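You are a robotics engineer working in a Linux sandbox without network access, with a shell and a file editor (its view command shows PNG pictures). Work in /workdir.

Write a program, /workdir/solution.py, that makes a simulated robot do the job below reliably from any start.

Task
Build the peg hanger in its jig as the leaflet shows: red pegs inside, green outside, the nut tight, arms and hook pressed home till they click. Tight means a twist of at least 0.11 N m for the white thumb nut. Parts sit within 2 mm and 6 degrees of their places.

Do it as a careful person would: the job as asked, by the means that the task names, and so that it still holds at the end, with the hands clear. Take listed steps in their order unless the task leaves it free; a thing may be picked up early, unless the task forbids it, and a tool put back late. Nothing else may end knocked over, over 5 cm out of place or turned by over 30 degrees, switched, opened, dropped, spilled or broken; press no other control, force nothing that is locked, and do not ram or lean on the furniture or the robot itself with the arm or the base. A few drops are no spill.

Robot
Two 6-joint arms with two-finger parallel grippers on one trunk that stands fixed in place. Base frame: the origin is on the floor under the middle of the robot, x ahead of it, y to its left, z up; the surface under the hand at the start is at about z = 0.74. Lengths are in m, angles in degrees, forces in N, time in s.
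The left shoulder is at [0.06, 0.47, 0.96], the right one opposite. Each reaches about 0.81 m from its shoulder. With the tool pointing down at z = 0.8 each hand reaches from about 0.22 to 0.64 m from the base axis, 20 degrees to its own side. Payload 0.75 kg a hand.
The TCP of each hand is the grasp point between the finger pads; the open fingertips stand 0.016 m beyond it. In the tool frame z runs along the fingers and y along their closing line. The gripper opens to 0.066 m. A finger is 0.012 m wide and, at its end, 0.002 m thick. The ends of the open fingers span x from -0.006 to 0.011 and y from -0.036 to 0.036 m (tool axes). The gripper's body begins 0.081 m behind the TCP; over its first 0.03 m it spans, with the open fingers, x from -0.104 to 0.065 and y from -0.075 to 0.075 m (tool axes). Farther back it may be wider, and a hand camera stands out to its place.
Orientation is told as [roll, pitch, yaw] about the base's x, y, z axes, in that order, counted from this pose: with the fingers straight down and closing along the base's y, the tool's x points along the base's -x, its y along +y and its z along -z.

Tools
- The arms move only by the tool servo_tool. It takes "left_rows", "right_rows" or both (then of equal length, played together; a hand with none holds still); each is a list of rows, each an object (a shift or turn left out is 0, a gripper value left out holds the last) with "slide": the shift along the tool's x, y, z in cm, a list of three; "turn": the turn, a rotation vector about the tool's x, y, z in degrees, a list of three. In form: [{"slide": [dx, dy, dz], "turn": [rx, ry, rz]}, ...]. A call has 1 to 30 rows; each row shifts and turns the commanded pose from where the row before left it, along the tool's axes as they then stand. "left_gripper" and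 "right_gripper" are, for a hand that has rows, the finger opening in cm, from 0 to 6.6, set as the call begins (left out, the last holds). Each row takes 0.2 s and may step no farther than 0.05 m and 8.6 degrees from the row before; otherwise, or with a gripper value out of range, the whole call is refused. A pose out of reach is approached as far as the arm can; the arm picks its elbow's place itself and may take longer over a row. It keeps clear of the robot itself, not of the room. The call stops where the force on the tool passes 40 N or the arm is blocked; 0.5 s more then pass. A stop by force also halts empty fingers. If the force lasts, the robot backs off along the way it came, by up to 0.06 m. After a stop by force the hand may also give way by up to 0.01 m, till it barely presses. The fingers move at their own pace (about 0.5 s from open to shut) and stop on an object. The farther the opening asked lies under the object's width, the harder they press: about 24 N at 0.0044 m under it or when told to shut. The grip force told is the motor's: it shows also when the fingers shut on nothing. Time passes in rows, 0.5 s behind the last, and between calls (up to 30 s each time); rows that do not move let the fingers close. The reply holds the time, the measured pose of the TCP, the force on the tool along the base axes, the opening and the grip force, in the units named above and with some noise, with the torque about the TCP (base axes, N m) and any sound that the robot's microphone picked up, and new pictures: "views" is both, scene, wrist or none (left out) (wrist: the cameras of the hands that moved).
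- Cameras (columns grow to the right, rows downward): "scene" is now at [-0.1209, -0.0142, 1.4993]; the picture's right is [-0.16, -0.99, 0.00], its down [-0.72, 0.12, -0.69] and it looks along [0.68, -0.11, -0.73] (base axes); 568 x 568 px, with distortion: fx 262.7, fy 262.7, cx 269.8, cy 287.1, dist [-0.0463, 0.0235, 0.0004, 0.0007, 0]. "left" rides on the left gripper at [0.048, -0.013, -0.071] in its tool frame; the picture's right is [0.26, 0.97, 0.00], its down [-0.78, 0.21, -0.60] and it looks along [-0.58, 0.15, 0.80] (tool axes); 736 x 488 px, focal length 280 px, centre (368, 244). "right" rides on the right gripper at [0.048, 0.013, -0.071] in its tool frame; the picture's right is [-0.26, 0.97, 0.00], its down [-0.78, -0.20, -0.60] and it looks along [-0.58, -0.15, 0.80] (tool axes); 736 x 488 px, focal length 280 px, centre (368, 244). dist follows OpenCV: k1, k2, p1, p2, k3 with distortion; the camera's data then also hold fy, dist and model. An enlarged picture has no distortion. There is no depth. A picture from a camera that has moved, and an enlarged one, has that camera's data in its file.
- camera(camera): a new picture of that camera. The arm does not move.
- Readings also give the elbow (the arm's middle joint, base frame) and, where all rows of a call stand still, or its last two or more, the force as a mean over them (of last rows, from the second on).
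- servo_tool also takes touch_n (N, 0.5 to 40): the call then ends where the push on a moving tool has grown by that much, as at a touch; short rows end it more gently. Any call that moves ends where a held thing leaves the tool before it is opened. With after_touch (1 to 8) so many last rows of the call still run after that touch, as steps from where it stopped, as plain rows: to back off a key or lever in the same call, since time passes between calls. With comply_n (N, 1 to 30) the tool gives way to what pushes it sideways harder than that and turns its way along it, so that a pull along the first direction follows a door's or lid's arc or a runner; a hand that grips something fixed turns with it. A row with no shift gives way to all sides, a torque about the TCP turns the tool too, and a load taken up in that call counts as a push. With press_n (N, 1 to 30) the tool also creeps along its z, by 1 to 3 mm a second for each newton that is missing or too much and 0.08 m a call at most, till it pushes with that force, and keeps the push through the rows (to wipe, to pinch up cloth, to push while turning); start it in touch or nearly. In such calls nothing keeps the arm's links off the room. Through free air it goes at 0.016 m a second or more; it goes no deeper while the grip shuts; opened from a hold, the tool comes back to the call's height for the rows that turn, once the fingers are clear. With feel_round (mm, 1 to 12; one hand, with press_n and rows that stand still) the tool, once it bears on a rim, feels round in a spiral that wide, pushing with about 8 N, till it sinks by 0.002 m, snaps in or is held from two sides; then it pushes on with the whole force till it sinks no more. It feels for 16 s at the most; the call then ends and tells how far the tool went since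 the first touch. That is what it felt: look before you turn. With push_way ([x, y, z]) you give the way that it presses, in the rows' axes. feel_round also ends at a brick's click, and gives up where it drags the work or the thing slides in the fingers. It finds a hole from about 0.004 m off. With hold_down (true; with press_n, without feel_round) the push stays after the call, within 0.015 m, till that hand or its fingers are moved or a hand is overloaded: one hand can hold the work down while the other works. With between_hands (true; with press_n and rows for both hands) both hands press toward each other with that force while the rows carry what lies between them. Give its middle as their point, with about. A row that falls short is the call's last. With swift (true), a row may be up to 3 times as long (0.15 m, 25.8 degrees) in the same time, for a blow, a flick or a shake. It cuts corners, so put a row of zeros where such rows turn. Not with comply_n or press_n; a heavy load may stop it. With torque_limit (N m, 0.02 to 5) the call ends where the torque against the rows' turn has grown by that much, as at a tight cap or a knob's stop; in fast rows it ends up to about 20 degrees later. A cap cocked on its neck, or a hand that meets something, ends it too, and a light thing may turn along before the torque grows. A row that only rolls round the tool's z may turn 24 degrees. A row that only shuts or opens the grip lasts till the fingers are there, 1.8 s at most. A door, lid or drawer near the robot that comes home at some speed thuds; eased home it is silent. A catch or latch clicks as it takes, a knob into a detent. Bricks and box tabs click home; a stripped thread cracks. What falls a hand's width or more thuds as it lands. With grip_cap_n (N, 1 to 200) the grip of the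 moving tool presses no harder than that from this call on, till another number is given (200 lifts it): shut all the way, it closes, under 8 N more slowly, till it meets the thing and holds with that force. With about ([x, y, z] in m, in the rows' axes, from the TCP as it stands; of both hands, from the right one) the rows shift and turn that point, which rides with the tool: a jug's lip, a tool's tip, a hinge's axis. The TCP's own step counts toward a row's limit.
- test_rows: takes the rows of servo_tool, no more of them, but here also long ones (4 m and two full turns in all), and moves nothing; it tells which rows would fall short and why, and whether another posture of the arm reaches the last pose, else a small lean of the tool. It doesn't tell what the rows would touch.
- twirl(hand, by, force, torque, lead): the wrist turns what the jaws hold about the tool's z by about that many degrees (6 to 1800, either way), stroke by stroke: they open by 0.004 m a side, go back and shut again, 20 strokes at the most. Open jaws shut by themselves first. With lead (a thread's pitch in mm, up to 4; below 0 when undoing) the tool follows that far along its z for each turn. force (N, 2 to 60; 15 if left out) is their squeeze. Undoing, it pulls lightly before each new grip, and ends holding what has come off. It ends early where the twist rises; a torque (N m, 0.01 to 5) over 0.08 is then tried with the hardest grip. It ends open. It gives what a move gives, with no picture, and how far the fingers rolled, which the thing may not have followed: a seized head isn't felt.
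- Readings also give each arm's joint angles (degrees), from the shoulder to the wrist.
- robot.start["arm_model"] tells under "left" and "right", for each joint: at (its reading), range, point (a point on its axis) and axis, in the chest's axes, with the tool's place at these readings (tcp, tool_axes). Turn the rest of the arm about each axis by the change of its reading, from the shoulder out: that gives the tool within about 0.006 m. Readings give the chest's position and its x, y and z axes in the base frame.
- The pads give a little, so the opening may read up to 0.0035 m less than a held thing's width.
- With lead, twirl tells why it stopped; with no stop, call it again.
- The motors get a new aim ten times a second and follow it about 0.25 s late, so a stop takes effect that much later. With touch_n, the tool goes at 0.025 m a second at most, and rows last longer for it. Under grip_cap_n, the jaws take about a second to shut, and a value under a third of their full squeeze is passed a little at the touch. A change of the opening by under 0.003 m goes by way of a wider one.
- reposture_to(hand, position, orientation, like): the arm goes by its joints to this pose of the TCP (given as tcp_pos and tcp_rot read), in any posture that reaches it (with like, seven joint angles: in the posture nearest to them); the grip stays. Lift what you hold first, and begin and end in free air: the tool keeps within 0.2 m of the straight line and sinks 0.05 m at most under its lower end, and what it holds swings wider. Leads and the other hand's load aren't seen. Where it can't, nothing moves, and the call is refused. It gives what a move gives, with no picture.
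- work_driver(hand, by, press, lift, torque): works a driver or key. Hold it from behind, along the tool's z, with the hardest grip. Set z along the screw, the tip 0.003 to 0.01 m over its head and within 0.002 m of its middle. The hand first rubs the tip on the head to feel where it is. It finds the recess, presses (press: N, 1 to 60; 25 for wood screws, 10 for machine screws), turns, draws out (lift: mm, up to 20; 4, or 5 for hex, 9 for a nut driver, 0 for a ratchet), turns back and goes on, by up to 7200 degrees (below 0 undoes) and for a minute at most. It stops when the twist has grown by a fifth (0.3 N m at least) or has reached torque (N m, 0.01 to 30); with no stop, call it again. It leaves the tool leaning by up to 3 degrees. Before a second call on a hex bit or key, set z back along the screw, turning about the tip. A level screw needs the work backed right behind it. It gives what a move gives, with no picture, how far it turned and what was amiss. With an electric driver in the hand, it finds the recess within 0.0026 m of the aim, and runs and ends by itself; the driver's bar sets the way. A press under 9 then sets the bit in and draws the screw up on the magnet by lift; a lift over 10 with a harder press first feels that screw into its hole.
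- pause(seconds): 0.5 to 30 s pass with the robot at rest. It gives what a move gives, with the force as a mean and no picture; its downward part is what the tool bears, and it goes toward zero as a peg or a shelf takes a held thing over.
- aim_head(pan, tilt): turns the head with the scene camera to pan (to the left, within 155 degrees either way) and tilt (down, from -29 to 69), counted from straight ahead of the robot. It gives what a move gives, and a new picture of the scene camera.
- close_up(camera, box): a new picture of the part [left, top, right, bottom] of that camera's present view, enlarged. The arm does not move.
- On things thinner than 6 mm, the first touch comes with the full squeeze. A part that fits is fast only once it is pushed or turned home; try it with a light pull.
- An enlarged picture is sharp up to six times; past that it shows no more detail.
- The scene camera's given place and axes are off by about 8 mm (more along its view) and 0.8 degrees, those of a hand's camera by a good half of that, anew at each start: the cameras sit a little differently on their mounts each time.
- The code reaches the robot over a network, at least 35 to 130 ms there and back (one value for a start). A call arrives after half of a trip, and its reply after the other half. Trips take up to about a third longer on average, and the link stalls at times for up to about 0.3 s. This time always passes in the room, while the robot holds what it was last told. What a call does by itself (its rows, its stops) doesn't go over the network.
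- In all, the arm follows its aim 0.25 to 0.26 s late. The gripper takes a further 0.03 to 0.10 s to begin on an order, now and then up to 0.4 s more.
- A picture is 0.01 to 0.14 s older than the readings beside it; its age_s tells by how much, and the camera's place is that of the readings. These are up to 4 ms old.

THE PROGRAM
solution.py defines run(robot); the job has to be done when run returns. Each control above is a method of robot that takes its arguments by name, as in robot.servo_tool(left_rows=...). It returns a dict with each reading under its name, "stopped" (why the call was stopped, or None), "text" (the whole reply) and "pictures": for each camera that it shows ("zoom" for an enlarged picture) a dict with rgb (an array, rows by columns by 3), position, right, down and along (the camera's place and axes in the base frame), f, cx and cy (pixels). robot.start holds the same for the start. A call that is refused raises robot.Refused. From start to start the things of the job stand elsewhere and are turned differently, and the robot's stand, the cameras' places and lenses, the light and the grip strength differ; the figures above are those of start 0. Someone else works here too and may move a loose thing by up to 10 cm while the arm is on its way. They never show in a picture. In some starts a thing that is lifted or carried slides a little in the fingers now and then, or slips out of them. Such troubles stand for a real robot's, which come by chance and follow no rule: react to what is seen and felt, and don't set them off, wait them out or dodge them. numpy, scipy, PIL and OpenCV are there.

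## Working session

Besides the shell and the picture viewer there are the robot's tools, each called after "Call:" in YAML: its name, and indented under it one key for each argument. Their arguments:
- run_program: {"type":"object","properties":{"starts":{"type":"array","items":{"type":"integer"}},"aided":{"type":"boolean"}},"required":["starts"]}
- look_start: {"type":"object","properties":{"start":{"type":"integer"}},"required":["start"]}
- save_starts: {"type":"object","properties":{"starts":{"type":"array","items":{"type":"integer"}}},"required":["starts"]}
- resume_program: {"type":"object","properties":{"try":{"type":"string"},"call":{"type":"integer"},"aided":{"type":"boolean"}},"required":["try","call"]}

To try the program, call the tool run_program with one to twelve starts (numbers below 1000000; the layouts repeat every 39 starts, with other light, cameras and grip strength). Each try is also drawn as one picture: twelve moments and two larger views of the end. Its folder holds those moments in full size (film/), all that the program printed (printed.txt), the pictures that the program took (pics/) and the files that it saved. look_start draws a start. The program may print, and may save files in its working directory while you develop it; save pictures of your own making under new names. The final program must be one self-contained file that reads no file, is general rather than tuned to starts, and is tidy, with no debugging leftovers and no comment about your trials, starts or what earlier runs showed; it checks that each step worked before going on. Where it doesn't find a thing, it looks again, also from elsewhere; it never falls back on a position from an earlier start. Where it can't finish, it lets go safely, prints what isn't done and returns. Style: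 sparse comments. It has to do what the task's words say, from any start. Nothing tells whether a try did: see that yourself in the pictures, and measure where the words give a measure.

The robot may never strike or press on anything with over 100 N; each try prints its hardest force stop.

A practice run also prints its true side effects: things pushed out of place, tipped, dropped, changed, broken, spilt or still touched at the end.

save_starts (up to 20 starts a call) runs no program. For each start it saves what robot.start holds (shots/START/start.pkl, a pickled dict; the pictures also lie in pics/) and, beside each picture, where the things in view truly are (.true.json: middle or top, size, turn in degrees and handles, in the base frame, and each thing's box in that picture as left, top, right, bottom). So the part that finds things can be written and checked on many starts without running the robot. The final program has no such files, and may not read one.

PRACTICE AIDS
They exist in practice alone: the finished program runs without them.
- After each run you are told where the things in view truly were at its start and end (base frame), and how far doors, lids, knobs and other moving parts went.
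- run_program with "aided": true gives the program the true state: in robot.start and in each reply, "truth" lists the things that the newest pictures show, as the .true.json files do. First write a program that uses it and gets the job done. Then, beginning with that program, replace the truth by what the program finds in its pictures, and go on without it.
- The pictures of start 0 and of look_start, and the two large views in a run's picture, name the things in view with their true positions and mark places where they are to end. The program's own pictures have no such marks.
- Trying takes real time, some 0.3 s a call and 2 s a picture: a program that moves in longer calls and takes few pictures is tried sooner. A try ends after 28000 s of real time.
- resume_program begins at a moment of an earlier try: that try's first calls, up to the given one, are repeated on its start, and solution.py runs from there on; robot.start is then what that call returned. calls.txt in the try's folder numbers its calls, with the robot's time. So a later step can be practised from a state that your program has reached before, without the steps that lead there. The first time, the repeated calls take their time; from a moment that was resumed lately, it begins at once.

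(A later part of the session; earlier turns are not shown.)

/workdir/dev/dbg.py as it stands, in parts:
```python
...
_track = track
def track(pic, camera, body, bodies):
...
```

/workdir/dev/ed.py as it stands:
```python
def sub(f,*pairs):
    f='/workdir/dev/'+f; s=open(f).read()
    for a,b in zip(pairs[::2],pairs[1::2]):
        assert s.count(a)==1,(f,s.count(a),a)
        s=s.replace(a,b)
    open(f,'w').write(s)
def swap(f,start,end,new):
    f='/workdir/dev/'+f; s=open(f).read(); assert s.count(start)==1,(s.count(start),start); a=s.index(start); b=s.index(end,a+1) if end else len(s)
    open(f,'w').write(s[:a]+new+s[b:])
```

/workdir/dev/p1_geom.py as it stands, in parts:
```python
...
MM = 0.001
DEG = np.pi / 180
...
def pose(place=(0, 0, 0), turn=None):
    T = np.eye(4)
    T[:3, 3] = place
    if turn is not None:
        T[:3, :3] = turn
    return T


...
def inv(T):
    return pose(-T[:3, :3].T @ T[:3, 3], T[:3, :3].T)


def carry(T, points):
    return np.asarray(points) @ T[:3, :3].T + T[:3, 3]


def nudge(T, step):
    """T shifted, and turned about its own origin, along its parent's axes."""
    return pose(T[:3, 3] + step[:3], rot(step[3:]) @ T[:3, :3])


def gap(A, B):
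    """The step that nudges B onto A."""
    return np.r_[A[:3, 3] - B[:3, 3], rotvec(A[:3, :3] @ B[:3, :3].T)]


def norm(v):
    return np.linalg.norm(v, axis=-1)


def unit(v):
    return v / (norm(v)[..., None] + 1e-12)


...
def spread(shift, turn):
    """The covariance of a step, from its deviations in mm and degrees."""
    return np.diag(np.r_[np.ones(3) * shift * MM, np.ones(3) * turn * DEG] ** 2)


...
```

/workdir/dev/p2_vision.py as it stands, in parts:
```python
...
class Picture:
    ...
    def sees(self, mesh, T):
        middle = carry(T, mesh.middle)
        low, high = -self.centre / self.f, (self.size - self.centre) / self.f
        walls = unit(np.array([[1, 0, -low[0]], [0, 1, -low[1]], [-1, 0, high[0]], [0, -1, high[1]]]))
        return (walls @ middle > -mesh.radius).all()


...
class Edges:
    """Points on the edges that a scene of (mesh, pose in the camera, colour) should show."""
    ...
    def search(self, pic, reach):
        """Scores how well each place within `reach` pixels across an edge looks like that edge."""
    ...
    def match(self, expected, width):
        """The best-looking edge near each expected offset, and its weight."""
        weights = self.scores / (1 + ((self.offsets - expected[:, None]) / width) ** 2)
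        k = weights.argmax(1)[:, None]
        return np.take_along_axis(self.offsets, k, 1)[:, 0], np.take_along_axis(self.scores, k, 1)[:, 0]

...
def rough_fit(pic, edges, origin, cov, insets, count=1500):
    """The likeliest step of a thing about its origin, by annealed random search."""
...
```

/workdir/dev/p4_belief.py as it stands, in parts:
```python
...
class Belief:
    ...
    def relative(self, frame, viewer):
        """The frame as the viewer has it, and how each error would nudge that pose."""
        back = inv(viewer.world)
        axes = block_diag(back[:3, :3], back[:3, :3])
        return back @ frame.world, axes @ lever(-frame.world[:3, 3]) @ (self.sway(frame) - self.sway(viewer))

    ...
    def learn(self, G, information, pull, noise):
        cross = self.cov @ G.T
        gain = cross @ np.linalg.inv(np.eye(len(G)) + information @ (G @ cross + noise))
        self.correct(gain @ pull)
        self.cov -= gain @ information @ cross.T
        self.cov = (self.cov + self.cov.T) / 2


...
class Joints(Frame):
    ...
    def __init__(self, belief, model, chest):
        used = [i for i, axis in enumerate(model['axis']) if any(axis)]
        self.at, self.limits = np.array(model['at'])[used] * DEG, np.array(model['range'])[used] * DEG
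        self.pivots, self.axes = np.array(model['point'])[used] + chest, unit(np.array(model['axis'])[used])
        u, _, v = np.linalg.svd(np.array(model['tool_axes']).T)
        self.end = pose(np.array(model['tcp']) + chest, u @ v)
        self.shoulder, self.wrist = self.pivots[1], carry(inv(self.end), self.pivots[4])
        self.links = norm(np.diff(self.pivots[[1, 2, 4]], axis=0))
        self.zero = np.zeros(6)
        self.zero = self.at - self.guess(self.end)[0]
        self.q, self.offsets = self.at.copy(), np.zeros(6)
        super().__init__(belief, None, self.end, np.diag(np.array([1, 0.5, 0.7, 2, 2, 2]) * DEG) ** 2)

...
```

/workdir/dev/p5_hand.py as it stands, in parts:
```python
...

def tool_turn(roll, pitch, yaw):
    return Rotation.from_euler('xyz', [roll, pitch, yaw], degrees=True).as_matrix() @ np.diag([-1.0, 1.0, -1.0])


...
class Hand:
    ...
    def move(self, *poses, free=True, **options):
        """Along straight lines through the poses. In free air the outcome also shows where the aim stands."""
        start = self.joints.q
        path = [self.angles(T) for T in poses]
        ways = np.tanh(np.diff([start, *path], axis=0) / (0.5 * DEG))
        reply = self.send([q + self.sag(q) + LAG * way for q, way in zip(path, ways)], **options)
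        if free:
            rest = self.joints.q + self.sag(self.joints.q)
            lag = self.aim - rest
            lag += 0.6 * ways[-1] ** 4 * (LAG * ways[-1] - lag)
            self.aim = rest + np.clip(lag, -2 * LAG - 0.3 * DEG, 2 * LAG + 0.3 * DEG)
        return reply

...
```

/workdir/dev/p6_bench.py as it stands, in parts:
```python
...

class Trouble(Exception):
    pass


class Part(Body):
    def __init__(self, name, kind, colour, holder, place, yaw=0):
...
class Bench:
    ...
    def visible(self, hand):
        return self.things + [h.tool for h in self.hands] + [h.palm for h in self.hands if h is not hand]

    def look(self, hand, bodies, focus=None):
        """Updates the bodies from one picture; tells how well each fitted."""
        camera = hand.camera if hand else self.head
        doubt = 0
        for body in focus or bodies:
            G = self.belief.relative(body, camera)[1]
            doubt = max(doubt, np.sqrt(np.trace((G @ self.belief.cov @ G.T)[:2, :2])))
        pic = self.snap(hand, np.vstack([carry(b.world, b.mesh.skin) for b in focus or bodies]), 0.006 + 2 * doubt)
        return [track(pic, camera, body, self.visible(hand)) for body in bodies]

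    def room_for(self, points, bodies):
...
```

```bash
cd /workdir/dev; cat p7_job.py e3.py dbg.py view.py sim0.py ed.py mk.py mont.py
```

```text
# ---------------------------------------------------------------- the job

class Job(Bench):
    def __init__(self, robot):
        super().__init__(robot)
        self.board = Body('board', BOARD, WOOD, self.table, flat(Z * 0.009), spread(0, 0))
        self.rack = Body('rack', RACK, WOOD, self.table, flat(Z * 0.075), spread(0, 0))
        self.jig = Body('jig', JIG, WOOD, self.table, flat(Z * 0.091), spread(0, 0))
        self.hub = Body('hub', HUB, PURPLE, self.jig, np.eye(4), spread(0.1, 0.1))
        self.arms = [Part('arm', ARMS, WHITE, self.board, (-16, y, 12)) for y in (90, 30, -30, -90)]
        self.disc = Part('cover disc', DISCS, PURPLE, self.board, (-80, 80, 0))
        self.nut = Part('thumb nut', NUTS, WHITE, self.board, (-80, 0, 0))
        self.hook = Part('hook', HOOKS, PURPLE, self.board, (-80, -80, 0), -90)
        self.reds = [Part('red peg', PEGS, RED, self.rack, (-50, y, 0)) for y in (75, 25, -25, -75)]
        self.greens = [Part('green peg', PEGS, GREEN, self.rack, (30, y, 0)) for y in (75, 25, -25, -75)]

    def survey(self):
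        for hand in self.hands:
            hand.move(raised(hand.tool.world, max(0, 1.03 - hand.tool.place[2])))
            self.park(hand)
            if not self.calibrate(hand):
                raise Trouble(f'the {hand.name} camera does not show its fingers')
        self.snap(None)
        tiles = self.tiles()
        for holder, parts in ((self.board, [self.disc, *self.arms, self.nut, self.hook]),
                              (self.rack, self.reds + self.greens), (self.jig, [self.hub])):
            for place in self.locate(holder, parts, tiles):
                if holder is self.jig:
                    place = flat(place[:3, 3], wrap(heading(place[:3, 0]), np.pi / 2))
                holder.put(self.table, place, spread([8, 8, 0.3], [0.05, 0.05, 25 if holder is self.jig else 4]))
                self.things += [holder, *parts]
                fits = self.look(None, parts)
                if np.mean([(fit or 0) > 0.5 for fit in fits]) > 0.5:
                    break
                del self.things[-1 - len(parts):]
            else:
                raise Trouble(f'the {holder.name} is not to be seen')

    def nearest(self, body):
        return min(self.hands, key=lambda hand: norm(hand.joints.shoulder - body.place))

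    def inspect(self):
        for holder, parts in ((self.board, [self.disc, *self.arms, self.nut, self.hook]),
                              (self.rack, self.reds + self.greens), (self.jig, [self.hub])):
            hand = self.nearest(holder)
            self.travel(hand, self.viewing(hand, holder.place, 0.27, 0), OPEN)
            self.look(hand, parts)

    def pick(self, part, hand, hold):
        wide = min(part.kind.width + 14, OPEN)
        self.travel(hand, raised(part.world @ hold, 0.05), OPEN)
        if not (self.look(hand, [part])[0] or 0) > 0.5:
            return False
        hand.move(raised(part.world @ hold, 0.02), grip=wide, rest=1)
        self.look(hand, [part])
        hand.move(part.world @ hold, pace=0.012, rest=1)
        hand.settle(part.world @ hold, Z * 0.012, across=1.2, up=1.0)
        hand.grip(0, 3)
        if abs(hand.width - part.kind.width + 2) > 4:
            hand.grip(wide)
            hand.move(raised(hand.tool.world, 0.04))
            return False
        T = inv(hand.tool.world) @ part.world
        centre = carry(T, part.kind.pinch)
        line = unit(T[:3, :3] @ hold[:3, 1] if part.kind is ARMS else np.cross(T[:3, 2], np.cross(Y, T[:3, 2])))
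        R = between(line, Y) @ T[:3, :3]
        part.put(hand.tool, pose(centre * [1, 0, 1] - R @ part.kind.pinch, R), spread([1, 0.4, 1], [1.5, 3, 1.5]))
        hand.held = part
        hand.move(raised(hand.tool.world, part.rise), pace=0.012, rest=1)
        self.look(hand, [part])
        return True

    def bring(self, hand, goal):
        """The tool pose that has the held part at the goal."""
        return goal @ inv(hand.held.local)

    def lay(self, hand, goal):
        part = hand.held
        self.travel(hand, self.bring(hand, raised(goal, 0.025)))
        part.doubt(spread(0.5, 1.5))
        self.look(hand, [part])
        hand.move(self.bring(hand, raised(goal, 0.005)), pace=0.012, rest=1)
        hand.settle(self.bring(hand, raised(goal, 0.004)), part.local[:3, 3], across=4, up=2)
        hand.move(self.bring(hand, raised(goal, -0.002)), pace=0.004, free=False, rest=1)
        W = part.world
        hand.grip(part.kind.width + 12, 3)
        yaw = heading(W[:3, 0]) - heading(goal[:3, 0])
        part.put(self.table, inv(self.table.world) @ pose(np.r_[W[:2, 3], goal[2, 3]], rot(Z * yaw) @ goal[:3, :3]),
                 spread([3, 3, 0.3], [0.4, 0.4, 4]))
        hand.held = None
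        hand.move(raised(hand.tool.world, 0.09 if part.kind is HOOKS else 0.04), pace=0.02)
def tell(name, plan, part):
    cost, hand, hold, goal = plan
    say('PLAN', name, round(cost, 1), hand and hand.name, *(() if hand is None else ('pick lean %.0f yaw %.0f' % (slant(-(part.world @ hold)[:3, 2]) / DEG, heading(-(part.world @ hold)[:3, 0]) / DEG), 'goal', goal[:3, 3] / MM, 'yaw %.0f' % (heading(goal[:3, 0]) / DEG), 'lean %.0f' % (slant(-(goal @ hold)[:3, 2]) / DEG))))
def main(j):
    j.survey(); truth(j); j.inspect(); truth(j)
    for h in j.hands: j.park(h)
    plan = j.best_relay(j.hook, (j.hub.world @ flat(Z * 0.033, -np.pi / 2))[None], 0.03, -0.15); tell('hook', plan, j.hook)
    _, hand, hold, goal = plan
    if j.pick(j.hook, hand, hold): j.lay(hand, goal)
    part = j.arms[0]; goals = (j.hub.world @ flat(X * 0.02))[None]
    plan = j.best_relay(part, goals, 0.03); tell('arm', plan, part)
    _, hand, hold, goal = plan
    if j.pick(part, hand, hold): j.lay(hand, goal)
    j.park(hand)
    j.look(None, [j.hook, part])
    plan = j.best_carry(part, part.world, 0.025, goals, 0.03); tell('arm', plan, part)
    _, hand, hold, goal = plan
    if not j.pick(part, hand, hold): return
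    j.travel(hand, j.bring(hand, raised(goal, 0.03)))
    eye = j.other(hand); j.watch(eye, j.hub.place)
    for k in range(2):
        j.look(hand, [j.hub, part]); j.look(eye, [j.hub, part])


# ======== dev only
import pickle, time, os
np.set_printoptions(precision=1, suppress=True, linewidth=220)
LOG, OUT, T0 = [], open('trace.txt', 'w'), time.time()
def say(*a):
    print('%4d' % len(LOG), *a, file=OUT); OUT.flush()
def show6(d): return '%s mm %s deg' % (d[:3] / MM, d[3:] / DEG)
class Logged:
    def __init__(s, robot): s.r = robot; s.start = robot.start; s.Refused = getattr(robot, 'Refused', Exception)
    def __getattr__(s, name):
        def f(**kw):
            t = time.time(); r = getattr(s.r, name)(**kw)
            LOG.append(dict(name=name, kw=kw, wall=time.time() - t, reply={k: (v if k != 'pictures' else {c: {a: b for a, b in p.items() if a != 'rgb'} for c, p in v.items()}) for k, v in r.items()}))
            odd = [k + ': ' + str(v) for k, v in r.items() if k not in s.start and 'mean force' not in k and 'allow a turn' not in k and k != 'truth']
            if name not in ('camera', 'close_up') and (odd or r['stopped']): say('   !!', name, odd, r['stopped'])
            return r
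        return f
_track = track
def track(pic, camera, body, bodies):
    before = inv(camera.world) @ body.world
    fit = _track(pic, camera, body, bodies)
    T, G = body.belief.relative(body, camera)
    say('   see', pic.source, body.name, None if fit is None else round(fit, 2), show6(gap(T, before)), 'sd', np.sqrt(np.diag(G @ body.belief.cov @ G.T)) / np.repeat([MM, DEG], 3))
    if not hasattr(pic, 'seen'): pic.seen = []
    pic.seen.append((body, fit)); PENDING[:] = [pic, camera, list(bodies), len(LOG)]
    draw()
    return fit
PENDING = []
def draw():
    pic, camera, bodies, n = PENDING
    bodies = [b for b, _ in pic.seen] + [b for b in bodies if all(b is not c for c, _ in pic.seen)]
    pic.scene = [(b.mesh, inv(camera.world) @ b.world, b.colour) for b in bodies]; SCENES[n] = ([(b.name, b.mesh is b.mesh and (MESHES.get(id(b.mesh)) or ('fingers', WIDTHS.get(id(b.mesh)))), T, c) for b, (m, T, c) in zip(bodies, pic.scene)], [f for _, f in pic.seen], pic.wood)
SCENES, WIDTHS = {}, {}
MESHES = {id(v): k for k, v in list(globals().items()) if isinstance(v, Mesh)}
_fingers = fingers
def fingers(w):
    m = _fingers(w); WIDTHS[id(m)] = w; return m
_snap = Bench.snap
def snap(s, hand, *a):
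    p = _snap(s, hand, *a); p.source = hand.name if hand else 'scene'; return p
Bench.snap = snap
def wrap_hand(name):
    f = getattr(Hand, name)
    def g(s, *a, **k):
        q0 = s.joints.q; r = f(s, *a, **k)
        if name == 'send': LOG[-1].update(hand=s.name, aim=s.aim.copy(), q=s.joints.q.copy(), q0=q0, sag=s.sag(s.joints.q)); return r
        d = gap(s.tool.world, a[-1]) if name == 'move' else gap(s.tool.world, a[0]) if name == 'push' else -s.miss(a[0], a[1] if len(a) > 1 else np.zeros(3)) if name == 'settle' else None
        say(s.name, name, r if name == 'settle' else '', 'at', s.tool.place / MM, '' if d is None else 'err ' + show6(d), 'w %.1f' % s.width, 'F', s.force, ('asked ' + str(a[0][:3] / MM)) if name == 'trim' else '')
        return r
    setattr(Hand, name, g)
for n_ in ('send', 'move', 'settle', 'push', 'grip', 'trim'): wrap_hand(n_)
def truth(job):
    for b in job.things:
        W = b.world; say('  est', b.name, carry(W, b.mesh.middle) / MM, 'yaw %.1f tilt %.1f' % (heading(W[:3, 0]) / DEG, slant(W[:3, 2]) / DEG))
    for h in job.hands: say('  ', h.name, 'offsets', h.joints.offsets / DEG, 'mount', show6(gap(h.camera.local, h.mount)))
def run(robot):
    r = Logged(robot); job = Job(r)
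    try: main(job)
    except Exception:
        import traceback; say(traceback.format_exc()); print(traceback.format_exc()[-600:])
    finally:
        truth(job); say('wall', time.time() - T0, 'cpu', time.process_time())
        pickle.dump((LOG, SCENES, {k: v for k, v in robot.start.items()}), open('log.pkl', 'wb'))
# view.py RUN cols scale n n n ...   (n: call number in trace.txt; 'c' suffix = class view, 'r' = raw)
import sys,os
for f in ('p1_geom','p2_vision','p3_things','tools'): exec(open('/workdir/dev/%s.py'%f).read())
def files(run):
    LOG,SC,start=pickle.load(open(run+'/log.pkl','rb')); F=sorted((f for f in glob.glob(run+'/pics/*.png') if not os.path.basename(f).startswith('000')),key=lambda f:int(os.path.basename(f).split('_')[0]))
    k=0; out={}
    for i,e in enumerate(LOG):
        if e['reply'].get('pictures'):
            if k<len(F): out[i+1]=F[k]
            k+=1
    assert k==len(F),(k,len(F))
    return LOG,SC,start,out
def rundir(a): return a if os.path.isdir(a) else sorted(glob.glob('/workdir/runs/*%s_start%s'%tuple(a.split('/'))))[-1]
if __name__=='__main__':
    LOG,SC,start,F=files(rundir(sys.argv[1])); ims=[]; scale=float(sys.argv[3])
    for a in sys.argv[4:]:
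        n=int(a.rstrip('cr')); sc=SC.get(n); p=load_pic(F[n],sc and sc[2])
        if a[-1]=='c': im=classview(p)
        elif a[-1]=='r' or not sc: im=p.raw
        else:
            scene=[(globals()[m] if isinstance(m,str) else fingers(m[1] or 66),T,c) for _,m,T,c in sc[0]]
            im=overlay(p,scene,range(len(sc[1])),spacing=2.5 if scale>=1 else 1.2)
        im=cv2.resize(im,None,fx=scale,fy=scale,interpolation=cv2.INTER_AREA); cv2.putText(im,a,(4,14),0,0.5,(255,255,0),1); ims.append(im)
    save(ims,int(sys.argv[2]))
# crude offline check of the planner (no pictures)
import sys,pickle,os
os.chdir('/workdir/tmp'); exec(open('/workdir/solution.py').read())
import json
class R: pass
for s in map(int,sys.argv[1:]):
    r=R(); r.start=pickle.load(open('/workdir/shots/%d/start.pkl'%s,'rb')); j=Job(r)
    th=json.load(open('/workdir/shots/%d/pics/000_scene.true.json'%s))['things']
    nut=[t for t in th if 'nut' in t['name']][0]; arm=[t for t in th if 'arm' in t['name']][0]; yaw=arm['yaw']*DEG
    j.board.local=flat([*nut['centre'][:2],0.009],yaw)@flat([0.08,0,0]); j.rack.local=flat([0.57,-0.45,0.075]); j.jig.local=flat([0.555,-0.15,0.091])
    j.things+=[j.board,j.rack,j.jig,j.hub,*j.arms,j.disc,j.nut,j.hook,*j.reds,*j.greens]
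    say=print; H=j.hub.world
    def do(part,goals,drop,relay=True,final=True):
        t=time.time()
        if relay:
            plan=j.best_relay(part,goals,drop,-0.15*(part is j.hook)); tell(part.name+' relay %.1fs'%(time.time()-t),plan,part); part.put(j.room,plan[3],spread(1,1)); part.rise=0.025
        if final:
            t=time.time(); plan=j.best_carry(part,part.world,part.rise,goals,drop); tell(part.name+' %.1fs'%(time.time()-t),plan,part); part.put(j.room,goals[0] if plan[3] is None else plan[3],spread(1,1))
    hk=(H@flat(Z*0.033,-np.pi/2))[None]
    do(j.hook,hk,0.03,final=False)
    for a,y in zip(j.arms,(0,90,-90,180)): do(a,(H@flat((0,0,0),y*DEG)@flat(X*0.02))[None],0.025)
    do(j.disc,H@flat(Z*0.009)@TURNS,0.05); do(j.nut,H@flat(Z*0.02)@TURNS,0.035)
    for pegs,x in ((j.reds,0.072),(j.greens,0.124)):
        for p,y in zip(pegs,(0,90,-90,180)): do(p,flat(carry(H@flat((0,0,0),y*DEG),[x,0,0.009]))[None]@TURNS[::12],0.066,False)
    do(j.hook,hk,0.03,False)
def sub(f,*pairs):
    f='/workdir/dev/'+f; s=open(f).read()
    for a,b in zip(pairs[::2],pairs[1::2]):
        assert s.count(a)==1,(f,s.count(a),a)
        s=s.replace(a,b)
    open(f,'w').write(s)
def swap(f,start,end,new):
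    f='/workdir/dev/'+f; s=open(f).read(); assert s.count(start)==1,(s.count(start),start); a=s.index(start); b=s.index(end,a+1) if end else len(s)
    open(f,'w').write(s[:a]+new+s[b:])
import sys,glob
src=''.join(open(f).read() for f in sorted(glob.glob('/workdir/dev/p[0-9]_*.py')))
if len(sys.argv)>1: src+=open('/workdir/dev/dbg.py').read()+open('/workdir/dev/%s.py'%sys.argv[1]).read()
open('/workdir/solution.py','w').write(src); compile(src,'solution.py','exec'); print(src.count('\n'),'lines')
import sys
from PIL import Image, ImageDraw
def mont(files, cols=2, out='/workdir/tmp/a.png', w=None):
    ims=[Image.open(f).convert('RGB') for f in files]
    if w: ims=[m.resize((w,int(m.height*w/m.width)),Image.LANCZOS) for m in ims]
    cw=max(m.width for m in ims); ch=max(m.height for m in ims)
    W=Image.new('RGB',(cw*cols,ch*((len(ims)+cols-1)//cols)))
    for i,(m,f) in enumerate(zip(ims,files)):
        ImageDraw.Draw(m).text((3,3),f.split('/')[-1],fill=(255,255,0))
        W.paste(m,((i%cols)*cw,(i//cols)*ch))
    W.save(out)
if __name__=='__main__':
    out,cols,w=sys.argv[1],int(sys.argv[2]),int(sys.argv[3])
    mont(sys.argv[4:],cols,'/workdir/tmp/'+out+'.png',w or None)
```

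View /workdir/start0/pics/000_scene.png

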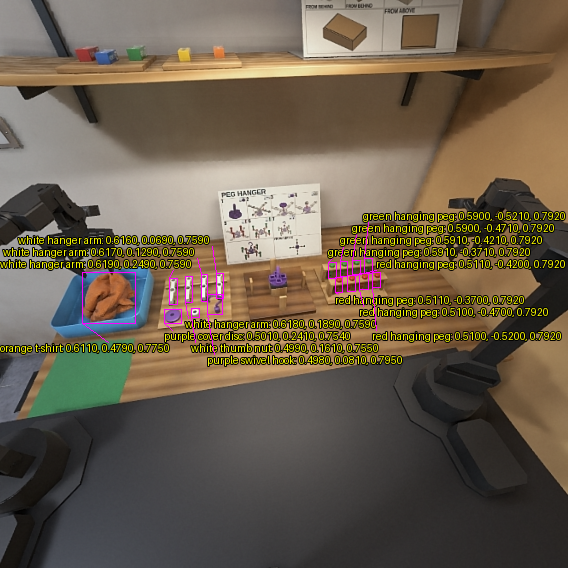

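```bash
cd /workdir/dev; python3 - <<'E'
import pickle,numpy as np
s=pickle.load(open('/workdir/shots/0/start.pkl','rb'))
for h in ('left','right'):
    m=s['arm_model'][h]
    for k in m: print(h,k,m[k])
print([k for k in s])
print(s['text'][:1500])
E
grep -v '^ *[0-9]* *see' /workdir/runs/005_start0/trace.txt | cut -c1-200 | head -70
```

```text
left at [18.85, 7.53, 0.0, 80.9, 0.09, 92.81, 18.64]
left range [[-175.0, 175.0], [-104.0, 70.0], [0.0, 0.0], [2.0, 178.0], [-175.0, 175.0], [-105.0, 126.0], [-175.0, 175.0]]
left point [[0.06, 0.47, -0.048], [0.06, 0.47, 0.0], [0.06, 0.47, 0.0], [0.1531, 0.4382, 0.2896], [0.3423, 0.3736, 0.2951], [0.4369, 0.3413, 0.2978], [0.4347, 0.3419, 0.1931]]
left axis [[0.0, 0.0, -1.0], [0.3232, 0.9463, 0.0], [0.0, 0.0, 0.0], [0.3232, 0.9463, 0.0], [-0.946, 0.323, -0.0274], [0.3232, 0.9463, -0.0016], [0.0211, -0.0055, 0.9998]]
left slides [False, False, False, False, False, False, False]
left tcp [0.4327, 0.3424, 0.0981]
left tool_axes [[-0.9998, 0.0029, 0.0203], [0.003, 1.0, 0.0054], [-0.0203, 0.0055, -0.9998]]
right at [-31.03, 2.17, 0.0, 95.91, -0.02, 83.66, -30.89]
right range [[-175.0, 175.0], [-104.0, 70.0], [0.0, 0.0], [2.0, 178.0], [-175.0, 175.0], [-105.0, 126.0], [-175.0, 175.0]]
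right point [[0.06, -0.47, -0.0481], [0.06, -0.47, 0.0], [0.06, -0.47, 0.0], [0.1207, -0.5065, 0.2975], [0.2904, -0.6086, 0.2694], [0.3752, -0.6596, 0.2554], [0.3725, -0.658, 0.1507]]
right axis [[0.0, 0.0, 1.0], [0.5154, 0.8569, 0.0], [0.0, 0.0, 0.0], [0.5154, 0.8569, 0.0], [0.8484, -0.5103, -0.1405], [0.5154, 0.8569, -0.0003], [-0.0261, 0.0154, -0.9995]]
right slides [False, False, False, False, False, False, False]
right tcp [0.3701, -0.6565, 0.0557]
right tool_axes [[-0.9997, 0.0029, 0.0253], [0.0033, 0.9999, 0.0153], [-0.0253, 0.0154, -0.9996]]
['stopped', 'text', 'time', 'left_tcp_pos', 'left_tcp_rot', 'left_ft_force', 'left_ft_torque', 'left_width', 'left_finger_force', 'left_joint angles', 'left_elbow', 'right_tcp_pos', 'right_tcp_rot', 'right_ft_force', 'right_ft_torque', 'right_width', 'right_finger_force', 'right_joint angles', 'right_elbow', 'chest position', 'chest axes', 'head pan, tilt', 'pictures', 'arm_model']
time: 0.0
left_tcp_pos: [0.4328, 0.3423, 1.0583]
left_tcp_rot: [0.3, 1.2, -0.2]
left_ft_force: [0.0, 0.3, -0.3]
left_ft_torque: [0.04, 0.03, 0.01]
left_width: 0.0659
left_finger_force: 0.1
left_joint angles: [18.9, 7.5, 0.0, 80.9, 0.1, 92.8, 18.6]
left_elbow: [0.153, 0.438, 1.2502]
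right_tcp_pos: [0.37, -0.6565, 1.0157]
right_tcp_rot: [0.9, 1.5, -0.2]
right_ft_force: [-0.3, 0.6, 0.2]
right_ft_torque: [-0.03, -0.03, 0.04]
right_width: 0.0659
right_finger_force: 0.0
right_joint angles: [-31.0, 2.2, 0.0, 95.9, 0.0, 83.7, -30.9]
right_elbow: [0.1211, -0.5071, 1.2581]
chest position: [0.0, 0.0001, 0.9602]
chest axes: [[1.0, 0.0, 0.0], [0.0, 1.0, 0.0], [0.0, 0.0, 1.0]]
head pan, tilt: [-9.3, 46.5]
   1 left move  at [ 432.1  342.2 1058.2] err [-0.7 -0.1 -0.1] mm [ 0.   0.1 -0. ] deg w 65.9 F [-2.5  0.8 -1.2] 
   2 left move  at [ 339.3  497.  1010.1] err [-0.7 -1.3 -0.1] mm [ 0.1 -0.2  0. ] deg w 65.9 F [ 4.3 -0.2  1.7] 
   3 left grip  at [ 339.2  497.1 1010. ]  w 65.9 F [4.7 0.1 1.4] 
   6 left grip  at [ 338.9  497.5 1009.9]  w 40.0 F [3.9 0.3 1.2] 
   8 left grip  at [ 338.7  497.6 1009.8]  w 24.1 F [ 3.1 -0.3  0.9] 
  10 left grip  at [ 338.5  498.  1009.7]  w 65.9 F [3.6 0.1 1. ] 
  11 right move  at [ 370.  -657.  1027.8] err [-0.1 -0.3 -2.2] mm [ 0.1  0.3 -0. ] deg w 65.9 F [-0.1  0.4 -2.8] 
  12 right move  at [ 338.9 -497.9 1009.9] err [-1.1  0.2 -0.3] mm [-0.1  0.1 -0.1] deg w 65.9 F [ 3.7 -1.   0.7] 
  13 right grip  at [ 338.8 -497.8 1009.8]  w 65.9 F [ 4.  -1.2  0.9] 
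  16 right grip  at [ 339.6 -497.2 1009.7]  w 40.0 F [ 3.8 -0.8  0.7] 
  18 right grip  at [ 339.4 -497.1 1009.6]  w 24.1 F [ 3.6 -0.9  0.9] 
  20 right grip  at [ 338.7 -497.  1009.5]  w 65.9 F [ 3.1 -0.6  0.4] 
  28   est table [350.   0. 766.] yaw 0.0 tilt 0.0
  28   est board [576.4 154.3 750.2] yaw -0.7 tilt 0.0
  28   est cover disc [497.2 235.1 754.5] yaw -1.5 tilt 0.5
  28   est arm [616.1 243.5 759.5] yaw -0.7 tilt 0.3
  28   est arm [615.6 183.7 759.4] yaw -0.7 tilt 0.3
  28   est arm [614.8 124.  759.5] yaw -0.7 tilt 0.4
  28   est arm [614.2  64.1 759.4] yaw -0.7 tilt 0.4
  28   est thumb nut [495.8 155.3 755.3] yaw -0.6 tilt 0.1
  28   est hook [494.8  75.5 795.1] yaw -90.7 tilt 0.3
  28   est rack [ 560.8 -450.4  777.4] yaw -0.4 tilt 0.0
  28   est red peg [ 511.2 -375.2  791.9] yaw -0.5 tilt 0.3
  28   est red peg [ 510.9 -425.1  791.9] yaw -0.7 tilt 0.2
  28   est red peg [ 510.7 -475.1  792. ] yaw -0.6 tilt 0.2
  28   est red peg [ 510.4 -525.2  792. ] yaw -0.6 tilt 0.2
  28   est green peg [ 591.2 -375.8  791.9] yaw -2.0 tilt 0.4
  28   est green peg [ 591.  -425.6  791.9] yaw -0.5 tilt 0.1
  28   est green peg [ 590.7 -475.6  792. ] yaw -0.6 tilt 0.1
  28   est green peg [ 590.4 -525.7  792. ] yaw -0.3 tilt 0.2
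  28   est jig [ 553.9 -154.9  785.2] yaw 0.1 tilt 0.0
  28   est hub [ 553.9 -154.9  847.2] yaw 0.1 tilt 0.0
  28    left offsets [0. 0. 0. 0. 0. 0.] mount [ 0.   0.8 -5.3] mm [ 0.  -0.  -0.1] deg
  28    right offsets [0. 0. 0. 0. 0. 0.] mount [ 0.1 -4.6 -3.9] mm [0.  0.1 0.4] deg
  29 left move  at [491.3 204.2 897.8] err [-1.7 -1.1 -1. ] mm [0.1 0.5 0.1] deg w 65.9 F [-6.   3.6 -0.4] 
  31 right move  at [ 459.9 -454.9  964.4] err [-0.8 -1.2 -1.9] mm [ 0.1 -0.1  0.1] deg w 65.9 F [-4.6 -0.3 -0.7] 
  33 right move  at [ 466.4 -216.3  985.2] err [ 0.7 -0.4  2.6] mm [0.2 0.5 0.1] deg w 65.9 F [-6.1 -2.9 -1.7] 
  34   est table [350.    0.  766.1] yaw 0.0 tilt 0.0
  34   est board [569.9 147.1 750.5] yaw -0.3 tilt 0.0
  34   est cover disc [490.2 227.6 754.8] yaw -1.3 tilt 0.8
  34   est arm [608.7 236.7 760. ] yaw -0.3 tilt 0.4
  34   est arm [608.9 176.8 759.7] yaw -0.3 tilt 0.1
  34   est arm [608.5 116.8 759.9] yaw -0.5 tilt 0.2
  34   est arm [608.3  56.8 759.9] yaw -0.4 tilt 0.2
  34   est thumb nut [489.7 147.5 755.5] yaw -0.3 tilt 0.3
  34   est hook [489.1  67.6 795.3] yaw -90.3 tilt 0.2
  34   est rack [ 559.5 -459.6  777.5] yaw -0.0 tilt 0.0
  34   est red peg [ 509.2 -384.4  791.9] yaw 0.1 tilt 0.6
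  34   est red peg [ 509.3 -434.7  791.9] yaw -0.1 tilt 0.6
  34   est red peg [ 509.2 -485.   792. ] yaw 0.5 tilt 0.5
  34   est red peg [ 509.5 -535.   792.1] yaw -0.2 tilt 0.3
  34   est green peg [ 589.3 -384.4  791.9] yaw -1.8 tilt 0.4
  34   est green peg [ 589.5 -434.3  792. ] yaw -1.9 tilt 0.3
  34   est green peg [ 589.5 -484.4  792.1] yaw -2.4 tilt 0.2
  34   est green peg [ 589.6 -534.9  792.1] yaw 0.0 tilt 0.3
  34   est jig [ 550.2 -163.   785.4] yaw 0.5 tilt 0.0
  34   est hub [ 550.2 -163.   847.4] yaw 0.5 tilt 0.1
  34    left offsets [ 1.   0.1 -0.2  1.5  0.9 -0.3] mount [ 0.   0.8 -5.3] mm [-0.  -0.  -0.1] deg
  34    right offsets [ 4.3  0.1 -0.4  0.1  0.4  1.7] mount [ 0.1 -4.5 -3.8] mm [0.1 0.1 0.5] deg
  35 left move  at [ 340.2  500.3 1011.6] err [0.2 2.  1.4] mm [ 0.2 -0.2  0.1] deg w 65.9 F [4.4 0.6 1.1] 
  36 right move  at [ 340.  -498.7 1010.6] err [-0.  -0.6  0.4] mm [ 0.  -0.6  0.1] deg w 65.9 F [ 3.8 -0.2  1.3] 
  36 PLAN hook 8.4 left pick lean 28 yaw -90 goal [330.  -90.  740.1] yaw -60 lean 28
  38    !! servo_tool ['left hand out of reach, approached as far as the arm can: row 6 (row 6: joint 4, 6 at its end (1 is at the shoulder); short by 0.034 m and 7.0 degrees)'] None
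  39    !! servo_tool ['left hand out of reach, approached as far as the arm can: row 1 (row 1: joint 4, 6 at its end (1 is at the shoulder); short by 0.011 m and 7.0 degrees)'] None
  40    !! servo_tool ['left hand out of reach, approached as far as the arm can: row 11 (row 11: joint 6 at its end (1 is at the shoulder); short by 0.037 m and 7.0 degrees)'] None
  41    !! servo_tool ['left hand out of reach, approached as far as the arm can: row 1 (row 1: joint 6 at its end (1 is at the shoulder); short by 0.032 m and 3.0 degrees)'] None
  42 left move  at [533.7 240.2 898.7] err [ 44.5 170.3  76.6] mm [10.5 50.8 61.7] deg w 65.9 F [-0.5 -0.1 -2.7] 
  44    !! servo_tool ['left hand out of reach, approached as far as the arm can: row 14 (row 14: joint 4 at its end (1 is at the shoulder); short by 0.009 m and 3.0 degrees)'] None
  44 left move  at [238.8 402.  852.5] err [-252.4  329.7   62. ] mm [ 20.1   8.  -37.1] deg w 32.8 F [ 3.3 -0.6 -0.6] 
  46    !! servo_tool ['left hand out of reach, approached as far as the arm can: row 2 (row 2: joint 4 at its end (1 is at the shoulder); short by 0.011 m and 8.0 degrees)'] None
```

```bash
cd /workdir/dev; python3 - <<'E'
from ed import *
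sub('p4_belief.py',
"""        self.at, self.limits = np.array(model['at'])[used] * DEG, np.array(model['range'])[used] * DEG
        self.pivots, self.axes = np.array(model['point'])[used] + chest, unit(np.array(model['axis'])[used])
        u, _, v = np.linalg.svd(np.array(model['tool_axes']).T)
        self.end = pose(np.array(model['tcp']) + chest, u @ v)
""",
"""        self.pivots, axes = np.array(model['point'])[used] + chest, unit(np.array(model['axis'])[used])
        u, _, v = np.linalg.svd(np.array(model['tool_axes']).T)
        self.end = pose(np.array(model['tcp']) + chest, u @ v)
        forearm = self.pivots[4] - self.pivots[3]
        signs = np.sign([axes[0] @ Z, 1, 1, axes[3] @ forearm, 1, axes[5] @ self.end[:3, 2]])
        self.axes, self.at = signs[:, None] * axes, signs * np.array(model['at'])[used] * DEG
        self.limits = np.sort(signs[:, None] * np.array(model['range'])[used] * DEG)
""")
swap('p4_belief.py','def track(',None,'''def track(pic, camera, body, bodies, riders=()):
    """Learns from the edges of the body, or of all that rides on it. Gives the share that fit; None if out of sight."""
    belief, back = body.belief, inv(camera.world)
    group = [b for b in riders or [body] if pic.sees(b.mesh, back @ b.world)]
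    if not group:
        return None
    T, G = belief.relative(body, camera)
    sight = carry(T, body.mesh.middle)
    noise = spread(0.12, 0.12) + block_diag(np.outer(sight, sight) * 0.003 ** 2, np.zeros((3, 3)))
    noise += spread(1, 0.6) * bool(riders)
    cov = G @ belief.cov @ G.T + noise
    share = belief.cov @ G.T @ np.linalg.inv(cov)
    others = [b for b in bodies if b not in group and pic.sees(b.mesh, back @ b.world)]
    others = [(b, *belief.relative(b, camera)) for b in others]
    spacing = np.clip(pic.f * group[0].mesh.radius / norm(sight) / 14, 2.5, 7) * len(group) ** 0.5

    def outline(step):
        scene = [(b.mesh, nudge(T, step) @ inv(T) @ back @ b.world, b.colour) for b in group]
        scene += [(b.mesh, nudge(U, H @ share @ step), b.colour) for b, U, H in others]
        edges = Edges(pic, scene, range(len(group)), spacing)
        slopes = edges.slopes(pic)
        swell = np.where(edges.colours[0] == np.array([b.colour for b in group])[edges.item], 1, -1) * edges.outline
        return edges, np.c_[slopes, np.cross(edges.points - T[:3, 3] - step[:3], slopes), swell]

    x = np.zeros(7)
    edges, J = outline(x[:6])
    if edges.outline.sum() < 15:
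        return None
    vague = np.sqrt(np.mean((J[:, :6] @ cov * J[:, :6]).sum(1)))
    if vague > 2:
        x[:6] = rough_fit(pic, edges, T[:3, 3], cov, [w for w in (12, 8, 6, 4) if w < vague] + [3, 2.5, 2])
        edges, J = outline(x[:6])
    prior = np.linalg.inv(block_diag(cov, 0.4 ** 2))
    for n, reach in enumerate((7, 4)):
        if n:
            edges, J = outline(x[:6])
        if edges.outline.sum() < 15:
            return None
        edges.search(pic, reach)
        sigma = np.hypot(0.45, (0.5 if riders else 0.15) * MM * pic.f / edges.points[:, 2])
        start = np.r_[x[:6], 0]
        for width in np.geomspace(reach, 1.5, 4):
            expected = J @ (x - start)
            offsets, scores = edges.match(expected, width)
            weights = scores / (1 + ((offsets - expected) / (width * np.maximum(sigma, 1))) ** 2) ** 2
            weights *= min(1, 50 / (weights.sum() + 1e-9)) / sigma ** 2
            information, pull = J.T * weights @ J, J.T * weights @ (offsets + J @ start)
            x = np.linalg.solve(information + prior, pull)
    fit = np.mean(((abs(offsets - J @ (x - start)) < 2.5 * sigma) & (scores > 0.25))[edges.outline])
    if fit < 0.5 or x @ prior @ x > 45:
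        return min(fit, 0.49)
    swell = information[:6, 6] / (information[6, 6] + prior[6, 6])
    belief.learn(G, information[:6, :6] - np.outer(swell, information[6, :6]), pull[:6] - swell * pull[6], noise)
    return fit
''')
sub('p6_bench.py',
"""    def look(self, hand, bodies, focus=None):""","""    def look(self, hand, bodies, focus=None, holder=None):""",
"""        return [track(pic, camera, body, self.visible(hand)) for body in bodies]
""","""        if holder:
            track(pic, camera, holder, self.visible(hand), bodies)
        return [track(pic, camera, body, self.visible(hand)) for body in bodies]
""")
sub('p7_job.py',"fits = self.look(None, parts)","fits = self.look(None, parts, holder=holder)","            self.look(hand, parts)\n","            self.look(hand, parts, holder=holder)\n")
sub('dbg.py',"def track(pic, camera, body, bodies):","def track(pic, camera, body, bodies, riders=()):","_track(pic, camera, body, bodies)","_track(pic, camera, body, bodies, riders)")
sub('p5_hand.py',"""        if free:
            rest""","""        off = gap(self.joints.q and self.tool.world, poses[-1]) if False else self.joints.q - path[-1]
        if free and abs(off).max() > 8 * DEG:
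            raise Trouble(f'the {self.name} arm did not follow')
        if free:
            rest""")
sub('p5_hand.py',"""        off = gap(self.joints.q and self.tool.world, poses[-1]) if False else self.joints.q - path[-1]
        if free and abs(off).max() > 8 * DEG:""","""        if free and abs(self.joints.q - path[-1]).max() > 8 * DEG:""",
"def tool_turn(","class Trouble(Exception):\n    pass\n\n\ndef tool_turn(")
sub('p6_bench.py',"class Trouble(Exception):\n    pass\n\n\n","")
E
python3 mk.py e3; python3 sim0.py 0 2>&1 | cut -c1-200; cat tools.py | head -40
```

```text
1228 lines
PLAN hook relay 3.0s 8.2 left pick lean 28 yaw -91 goal [330. -90. 740.] yaw -60 lean 28
PLAN arm relay 1.9s 1.2 left pick lean 4 yaw -1 goal [300.   30.  752.6] yaw 0 lean 2
PLAN arm 0.0s 1.2 right pick lean 16 yaw -0 goal [ 575. -150.  831.] yaw 0 lean 22
PLAN arm relay 1.7s 2.0 left pick lean 12 yaw -1 goal [330.   30.  752.6] yaw 60 lean 6
PLAN arm 0.0s 1.8 right pick lean 20 yaw 60 goal [ 555. -130.  831.] yaw 90 lean 26
PLAN arm relay 1.2s 1.1 left pick lean 20 yaw -1 goal [300.    0.  752.6] yaw 0 lean 14
PLAN arm 0.0s 0.1 right pick lean 8 yaw -0 goal [ 555. -170.  831.] yaw -90 lean 2
PLAN arm relay 1.5s 3.9 left pick lean 32 yaw -1 goal [300.   30.  752.6] yaw 180 lean 26
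PLAN arm 0.0s 1.0 right pick lean 0 yaw 180 goal [ 535. -150.  831.] yaw 180 lean 6
PLAN cover disc relay 4.8s 0.5 left pick lean 0 yaw -1 goal [360.  30. 740.] yaw 90 lean 0
PLAN cover disc 0.1s 0.5 right pick lean 12 yaw -75 goal [ 555. -150.  840.] yaw -15 lean 12
PLAN thumb nut relay 4.4s 0.5 left pick lean 0 yaw 44 goal [330.  30. 740.] yaw 0 lean 0
PLAN thumb nut 0.1s 0.5 right pick lean 12 yaw -0 goal [ 555. -150.  851.] yaw 30 lean 12
PLAN red peg 0.0s 2.9 right pick lean 28 yaw 45 goal [ 627. -150.  840.] yaw 0 lean 28
PLAN red peg 0.0s 1.9 right pick lean 24 yaw 45 goal [555. -78. 840.] yaw 0 lean 24
PLAN red peg 0.0s 0.1 right pick lean 4 yaw 60 goal [ 555. -222.  840.] yaw 180 lean 4
PLAN red peg 0.0s 0.0 right pick lean 0 yaw -45 goal [ 483. -150.  840.] yaw 180 lean 0
PLAN green peg 0.0s 8.4 right pick lean 40 yaw 45 goal [ 679. -150.  840.] yaw 0 lean 40
PLAN green peg 0.0s 3.4 right pick lean 32 yaw 45 goal [555. -26. 840.] yaw 0 lean 32
PLAN green peg 0.0s 0.0 right pick lean 0 yaw -45 goal [ 555. -274.  840.] yaw 180 lean 0
PLAN green peg 0.0s 0.0 right pick lean 0 yaw -45 goal [ 431. -150.  840.] yaw 180 lean 0
PLAN hook 0.1s 5.1 right pick lean 28 yaw 120 goal [ 555. -150.  864.] yaw -90 lean 28
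import json, pickle, glob
from PIL import Image
def load_pic(path, wood=None):
    d=json.load(open(path.replace('.png','.json'))); d['rgb']=np.array(Image.open(path).convert('RGB'))
    p=Picture(d,wood); p.raw=d['rgb']; p.path=path; return p
def overlay(pic, scene, wanted=None, scale=1, spacing=3):
    E=Edges(pic,scene,range(len(scene)) if wanted is None else wanted,spacing/scale)
    im=cv2.resize(pic.raw,None,fx=scale,fy=scale,interpolation=cv2.INTER_CUBIC)
    for p,o in zip(E.pixels,E.outline):
        x,y=(p*scale).astype(int); im[y,x]=(0,255,0) if o else (0,255,255)
    return im
def save(ims, cols=2, name='a'):
    h=max(i.shape[0] for i in ims); w=max(i.shape[1] for i in ims)
    W=np.zeros((h*((len(ims)+cols-1)//cols),w*cols,3),np.uint8)
    for k,i in enumerate(ims): W[k//cols*h:k//cols*h+i.shape[0],k%cols*w:k%cols*w+i.shape[1]]=i
    Image.fromarray(W).save('/workdir/tmp/%s.png'%name)
def classview(pic):
    pal=np.array([[0,0,0],[200,0,255],[255,255,255],[255,0,0],[0,255,0],[0,0,160],[0,0,0]],np.float32)
    return np.clip(pic.colours@pal,0,255).astype(np.uint8)
def shift_to_mask(pic, scene, colours, reach=0.2):
    s=4; L=paint(pic,scene,s); col=np.array([c for _,_,c in scene]+[0])[L]
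    R=int(reach*pic.f/s); tot=0
    for c in colours:
        m=cv2.resize(pic.colours[...,c],L.shape[::-1],interpolation=cv2.INTER_AREA)-0.4
        m=m*(1-cv2.resize(pic.colours[...,BLACK],L.shape[::-1],interpolation=cv2.INTER_AREA))
        tot=tot+cv2.matchTemplate(np.pad(m,R),(col==c).astype(np.float32),cv2.TM_CCORR)
    y,x=np.unravel_index(tot.argmax(),tot.shape)
    return np.array([x-R,y-R])*s
np.set_printoptions(precision=2,suppress=True,linewidth=200)
```

Call:
run_program:
  starts: [0]

```text
start 0: the program ran to its end; ended at 121 s after 88 calls; force stops 0; side effects: hanger arm is still touched; picture: runs/006_start0/film.png
truly, at the start (base frame, m): white hanger arm middle [0.619, 0.249, 0.759], turned -1.0 degrees; red hanging peg middle [0.511, -0.37, 0.792], turned -91.0 degrees; green hanging peg middle [0.591, -0.371, 0.792], turned -91.0 degrees; white hanger arm middle [0.618, 0.189, 0.759], turned -1.0 degrees; red hanging peg middle [0.511, -0.42, 0.792], turned -91.0 degrees; green hanging peg middle [0.591, -0.421, 0.792], turned -91.0 degrees; white hanger arm middle [0.617, 0.129, 0.759], turned -1.0 degrees; red hanging peg middle [0.51, -0.47, 0.792], turned -91.0 degrees; green hanging peg middle [0.59, -0.471, 0.792], turned -91.0 degrees; white hanger arm middle [0.616, 0.069, 0.759], turned -1.0 degrees; red hanging peg middle [0.51, -0.52, 0.792], turned -91.0 degrees; green hanging peg middle [0.59, -0.521, 0.792], turned -91.0 degrees; purple cover disc middle [0.501, 0.241, 0.754], turned 89.0 degrees; white thumb nut middle [0.499, 0.161, 0.755], turned 89.0 degrees; purple swivel hook middle [0.498, 0.081, 0.795], turned -91.0 degrees; orange t-shirt middle [0.611, 0.479, 0.775], its own corners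 (two of the hem, then the upper outer ends) [[0.583, 0.445, 0.746], [0.594, 0.503, 0.745], [0.579, 0.565, 0.745], [0.648, 0.431, 0.745]], the middle of its top edge [0.627, 0.535, 0.766], 20% lying open
truly, at the end (base frame, m): white hanger arm middle [0.63, -0.157, 0.86], turned -1.0 degrees; red hanging peg middle [0.511, -0.37, 0.792], turned -91.0 degrees; green hanging peg middle [0.591, -0.371, 0.792], turned -91.0 degrees; white hanger arm middle [0.618, 0.189, 0.759], turned -1.0 degrees; red hanging peg middle [0.511, -0.42, 0.792], turned -91.0 degrees; green hanging peg middle [0.591, -0.421, 0.792], turned -91.0 degrees; white hanger arm middle [0.617, 0.13, 0.759], turned -1.0 degrees; red hanging peg middle [0.51, -0.47, 0.792], turned -91.0 degrees; white hanger arm middle [0.616, 0.07, 0.759], turned -1.0 degrees; red hanging peg middle [0.51, -0.52, 0.792], turned -91.0 degrees; purple cover disc middle [0.5, 0.241, 0.754], turned 89.0 degrees; white thumb nut middle [0.499, 0.161, 0.755], turned 89.0 degrees; purple swivel hook middle [0.332, -0.088, 0.786], turned -60.0 degrees; purple hanger hub middle [0.555, -0.15, 0.84], turned -90.0 degrees; hanger jig middle [0.555, -0.15, 0.785], turned -90.0 degrees; peg hanger leaflet middle [0.843, -0.178, 0.873], turned -91.0 degrees
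```

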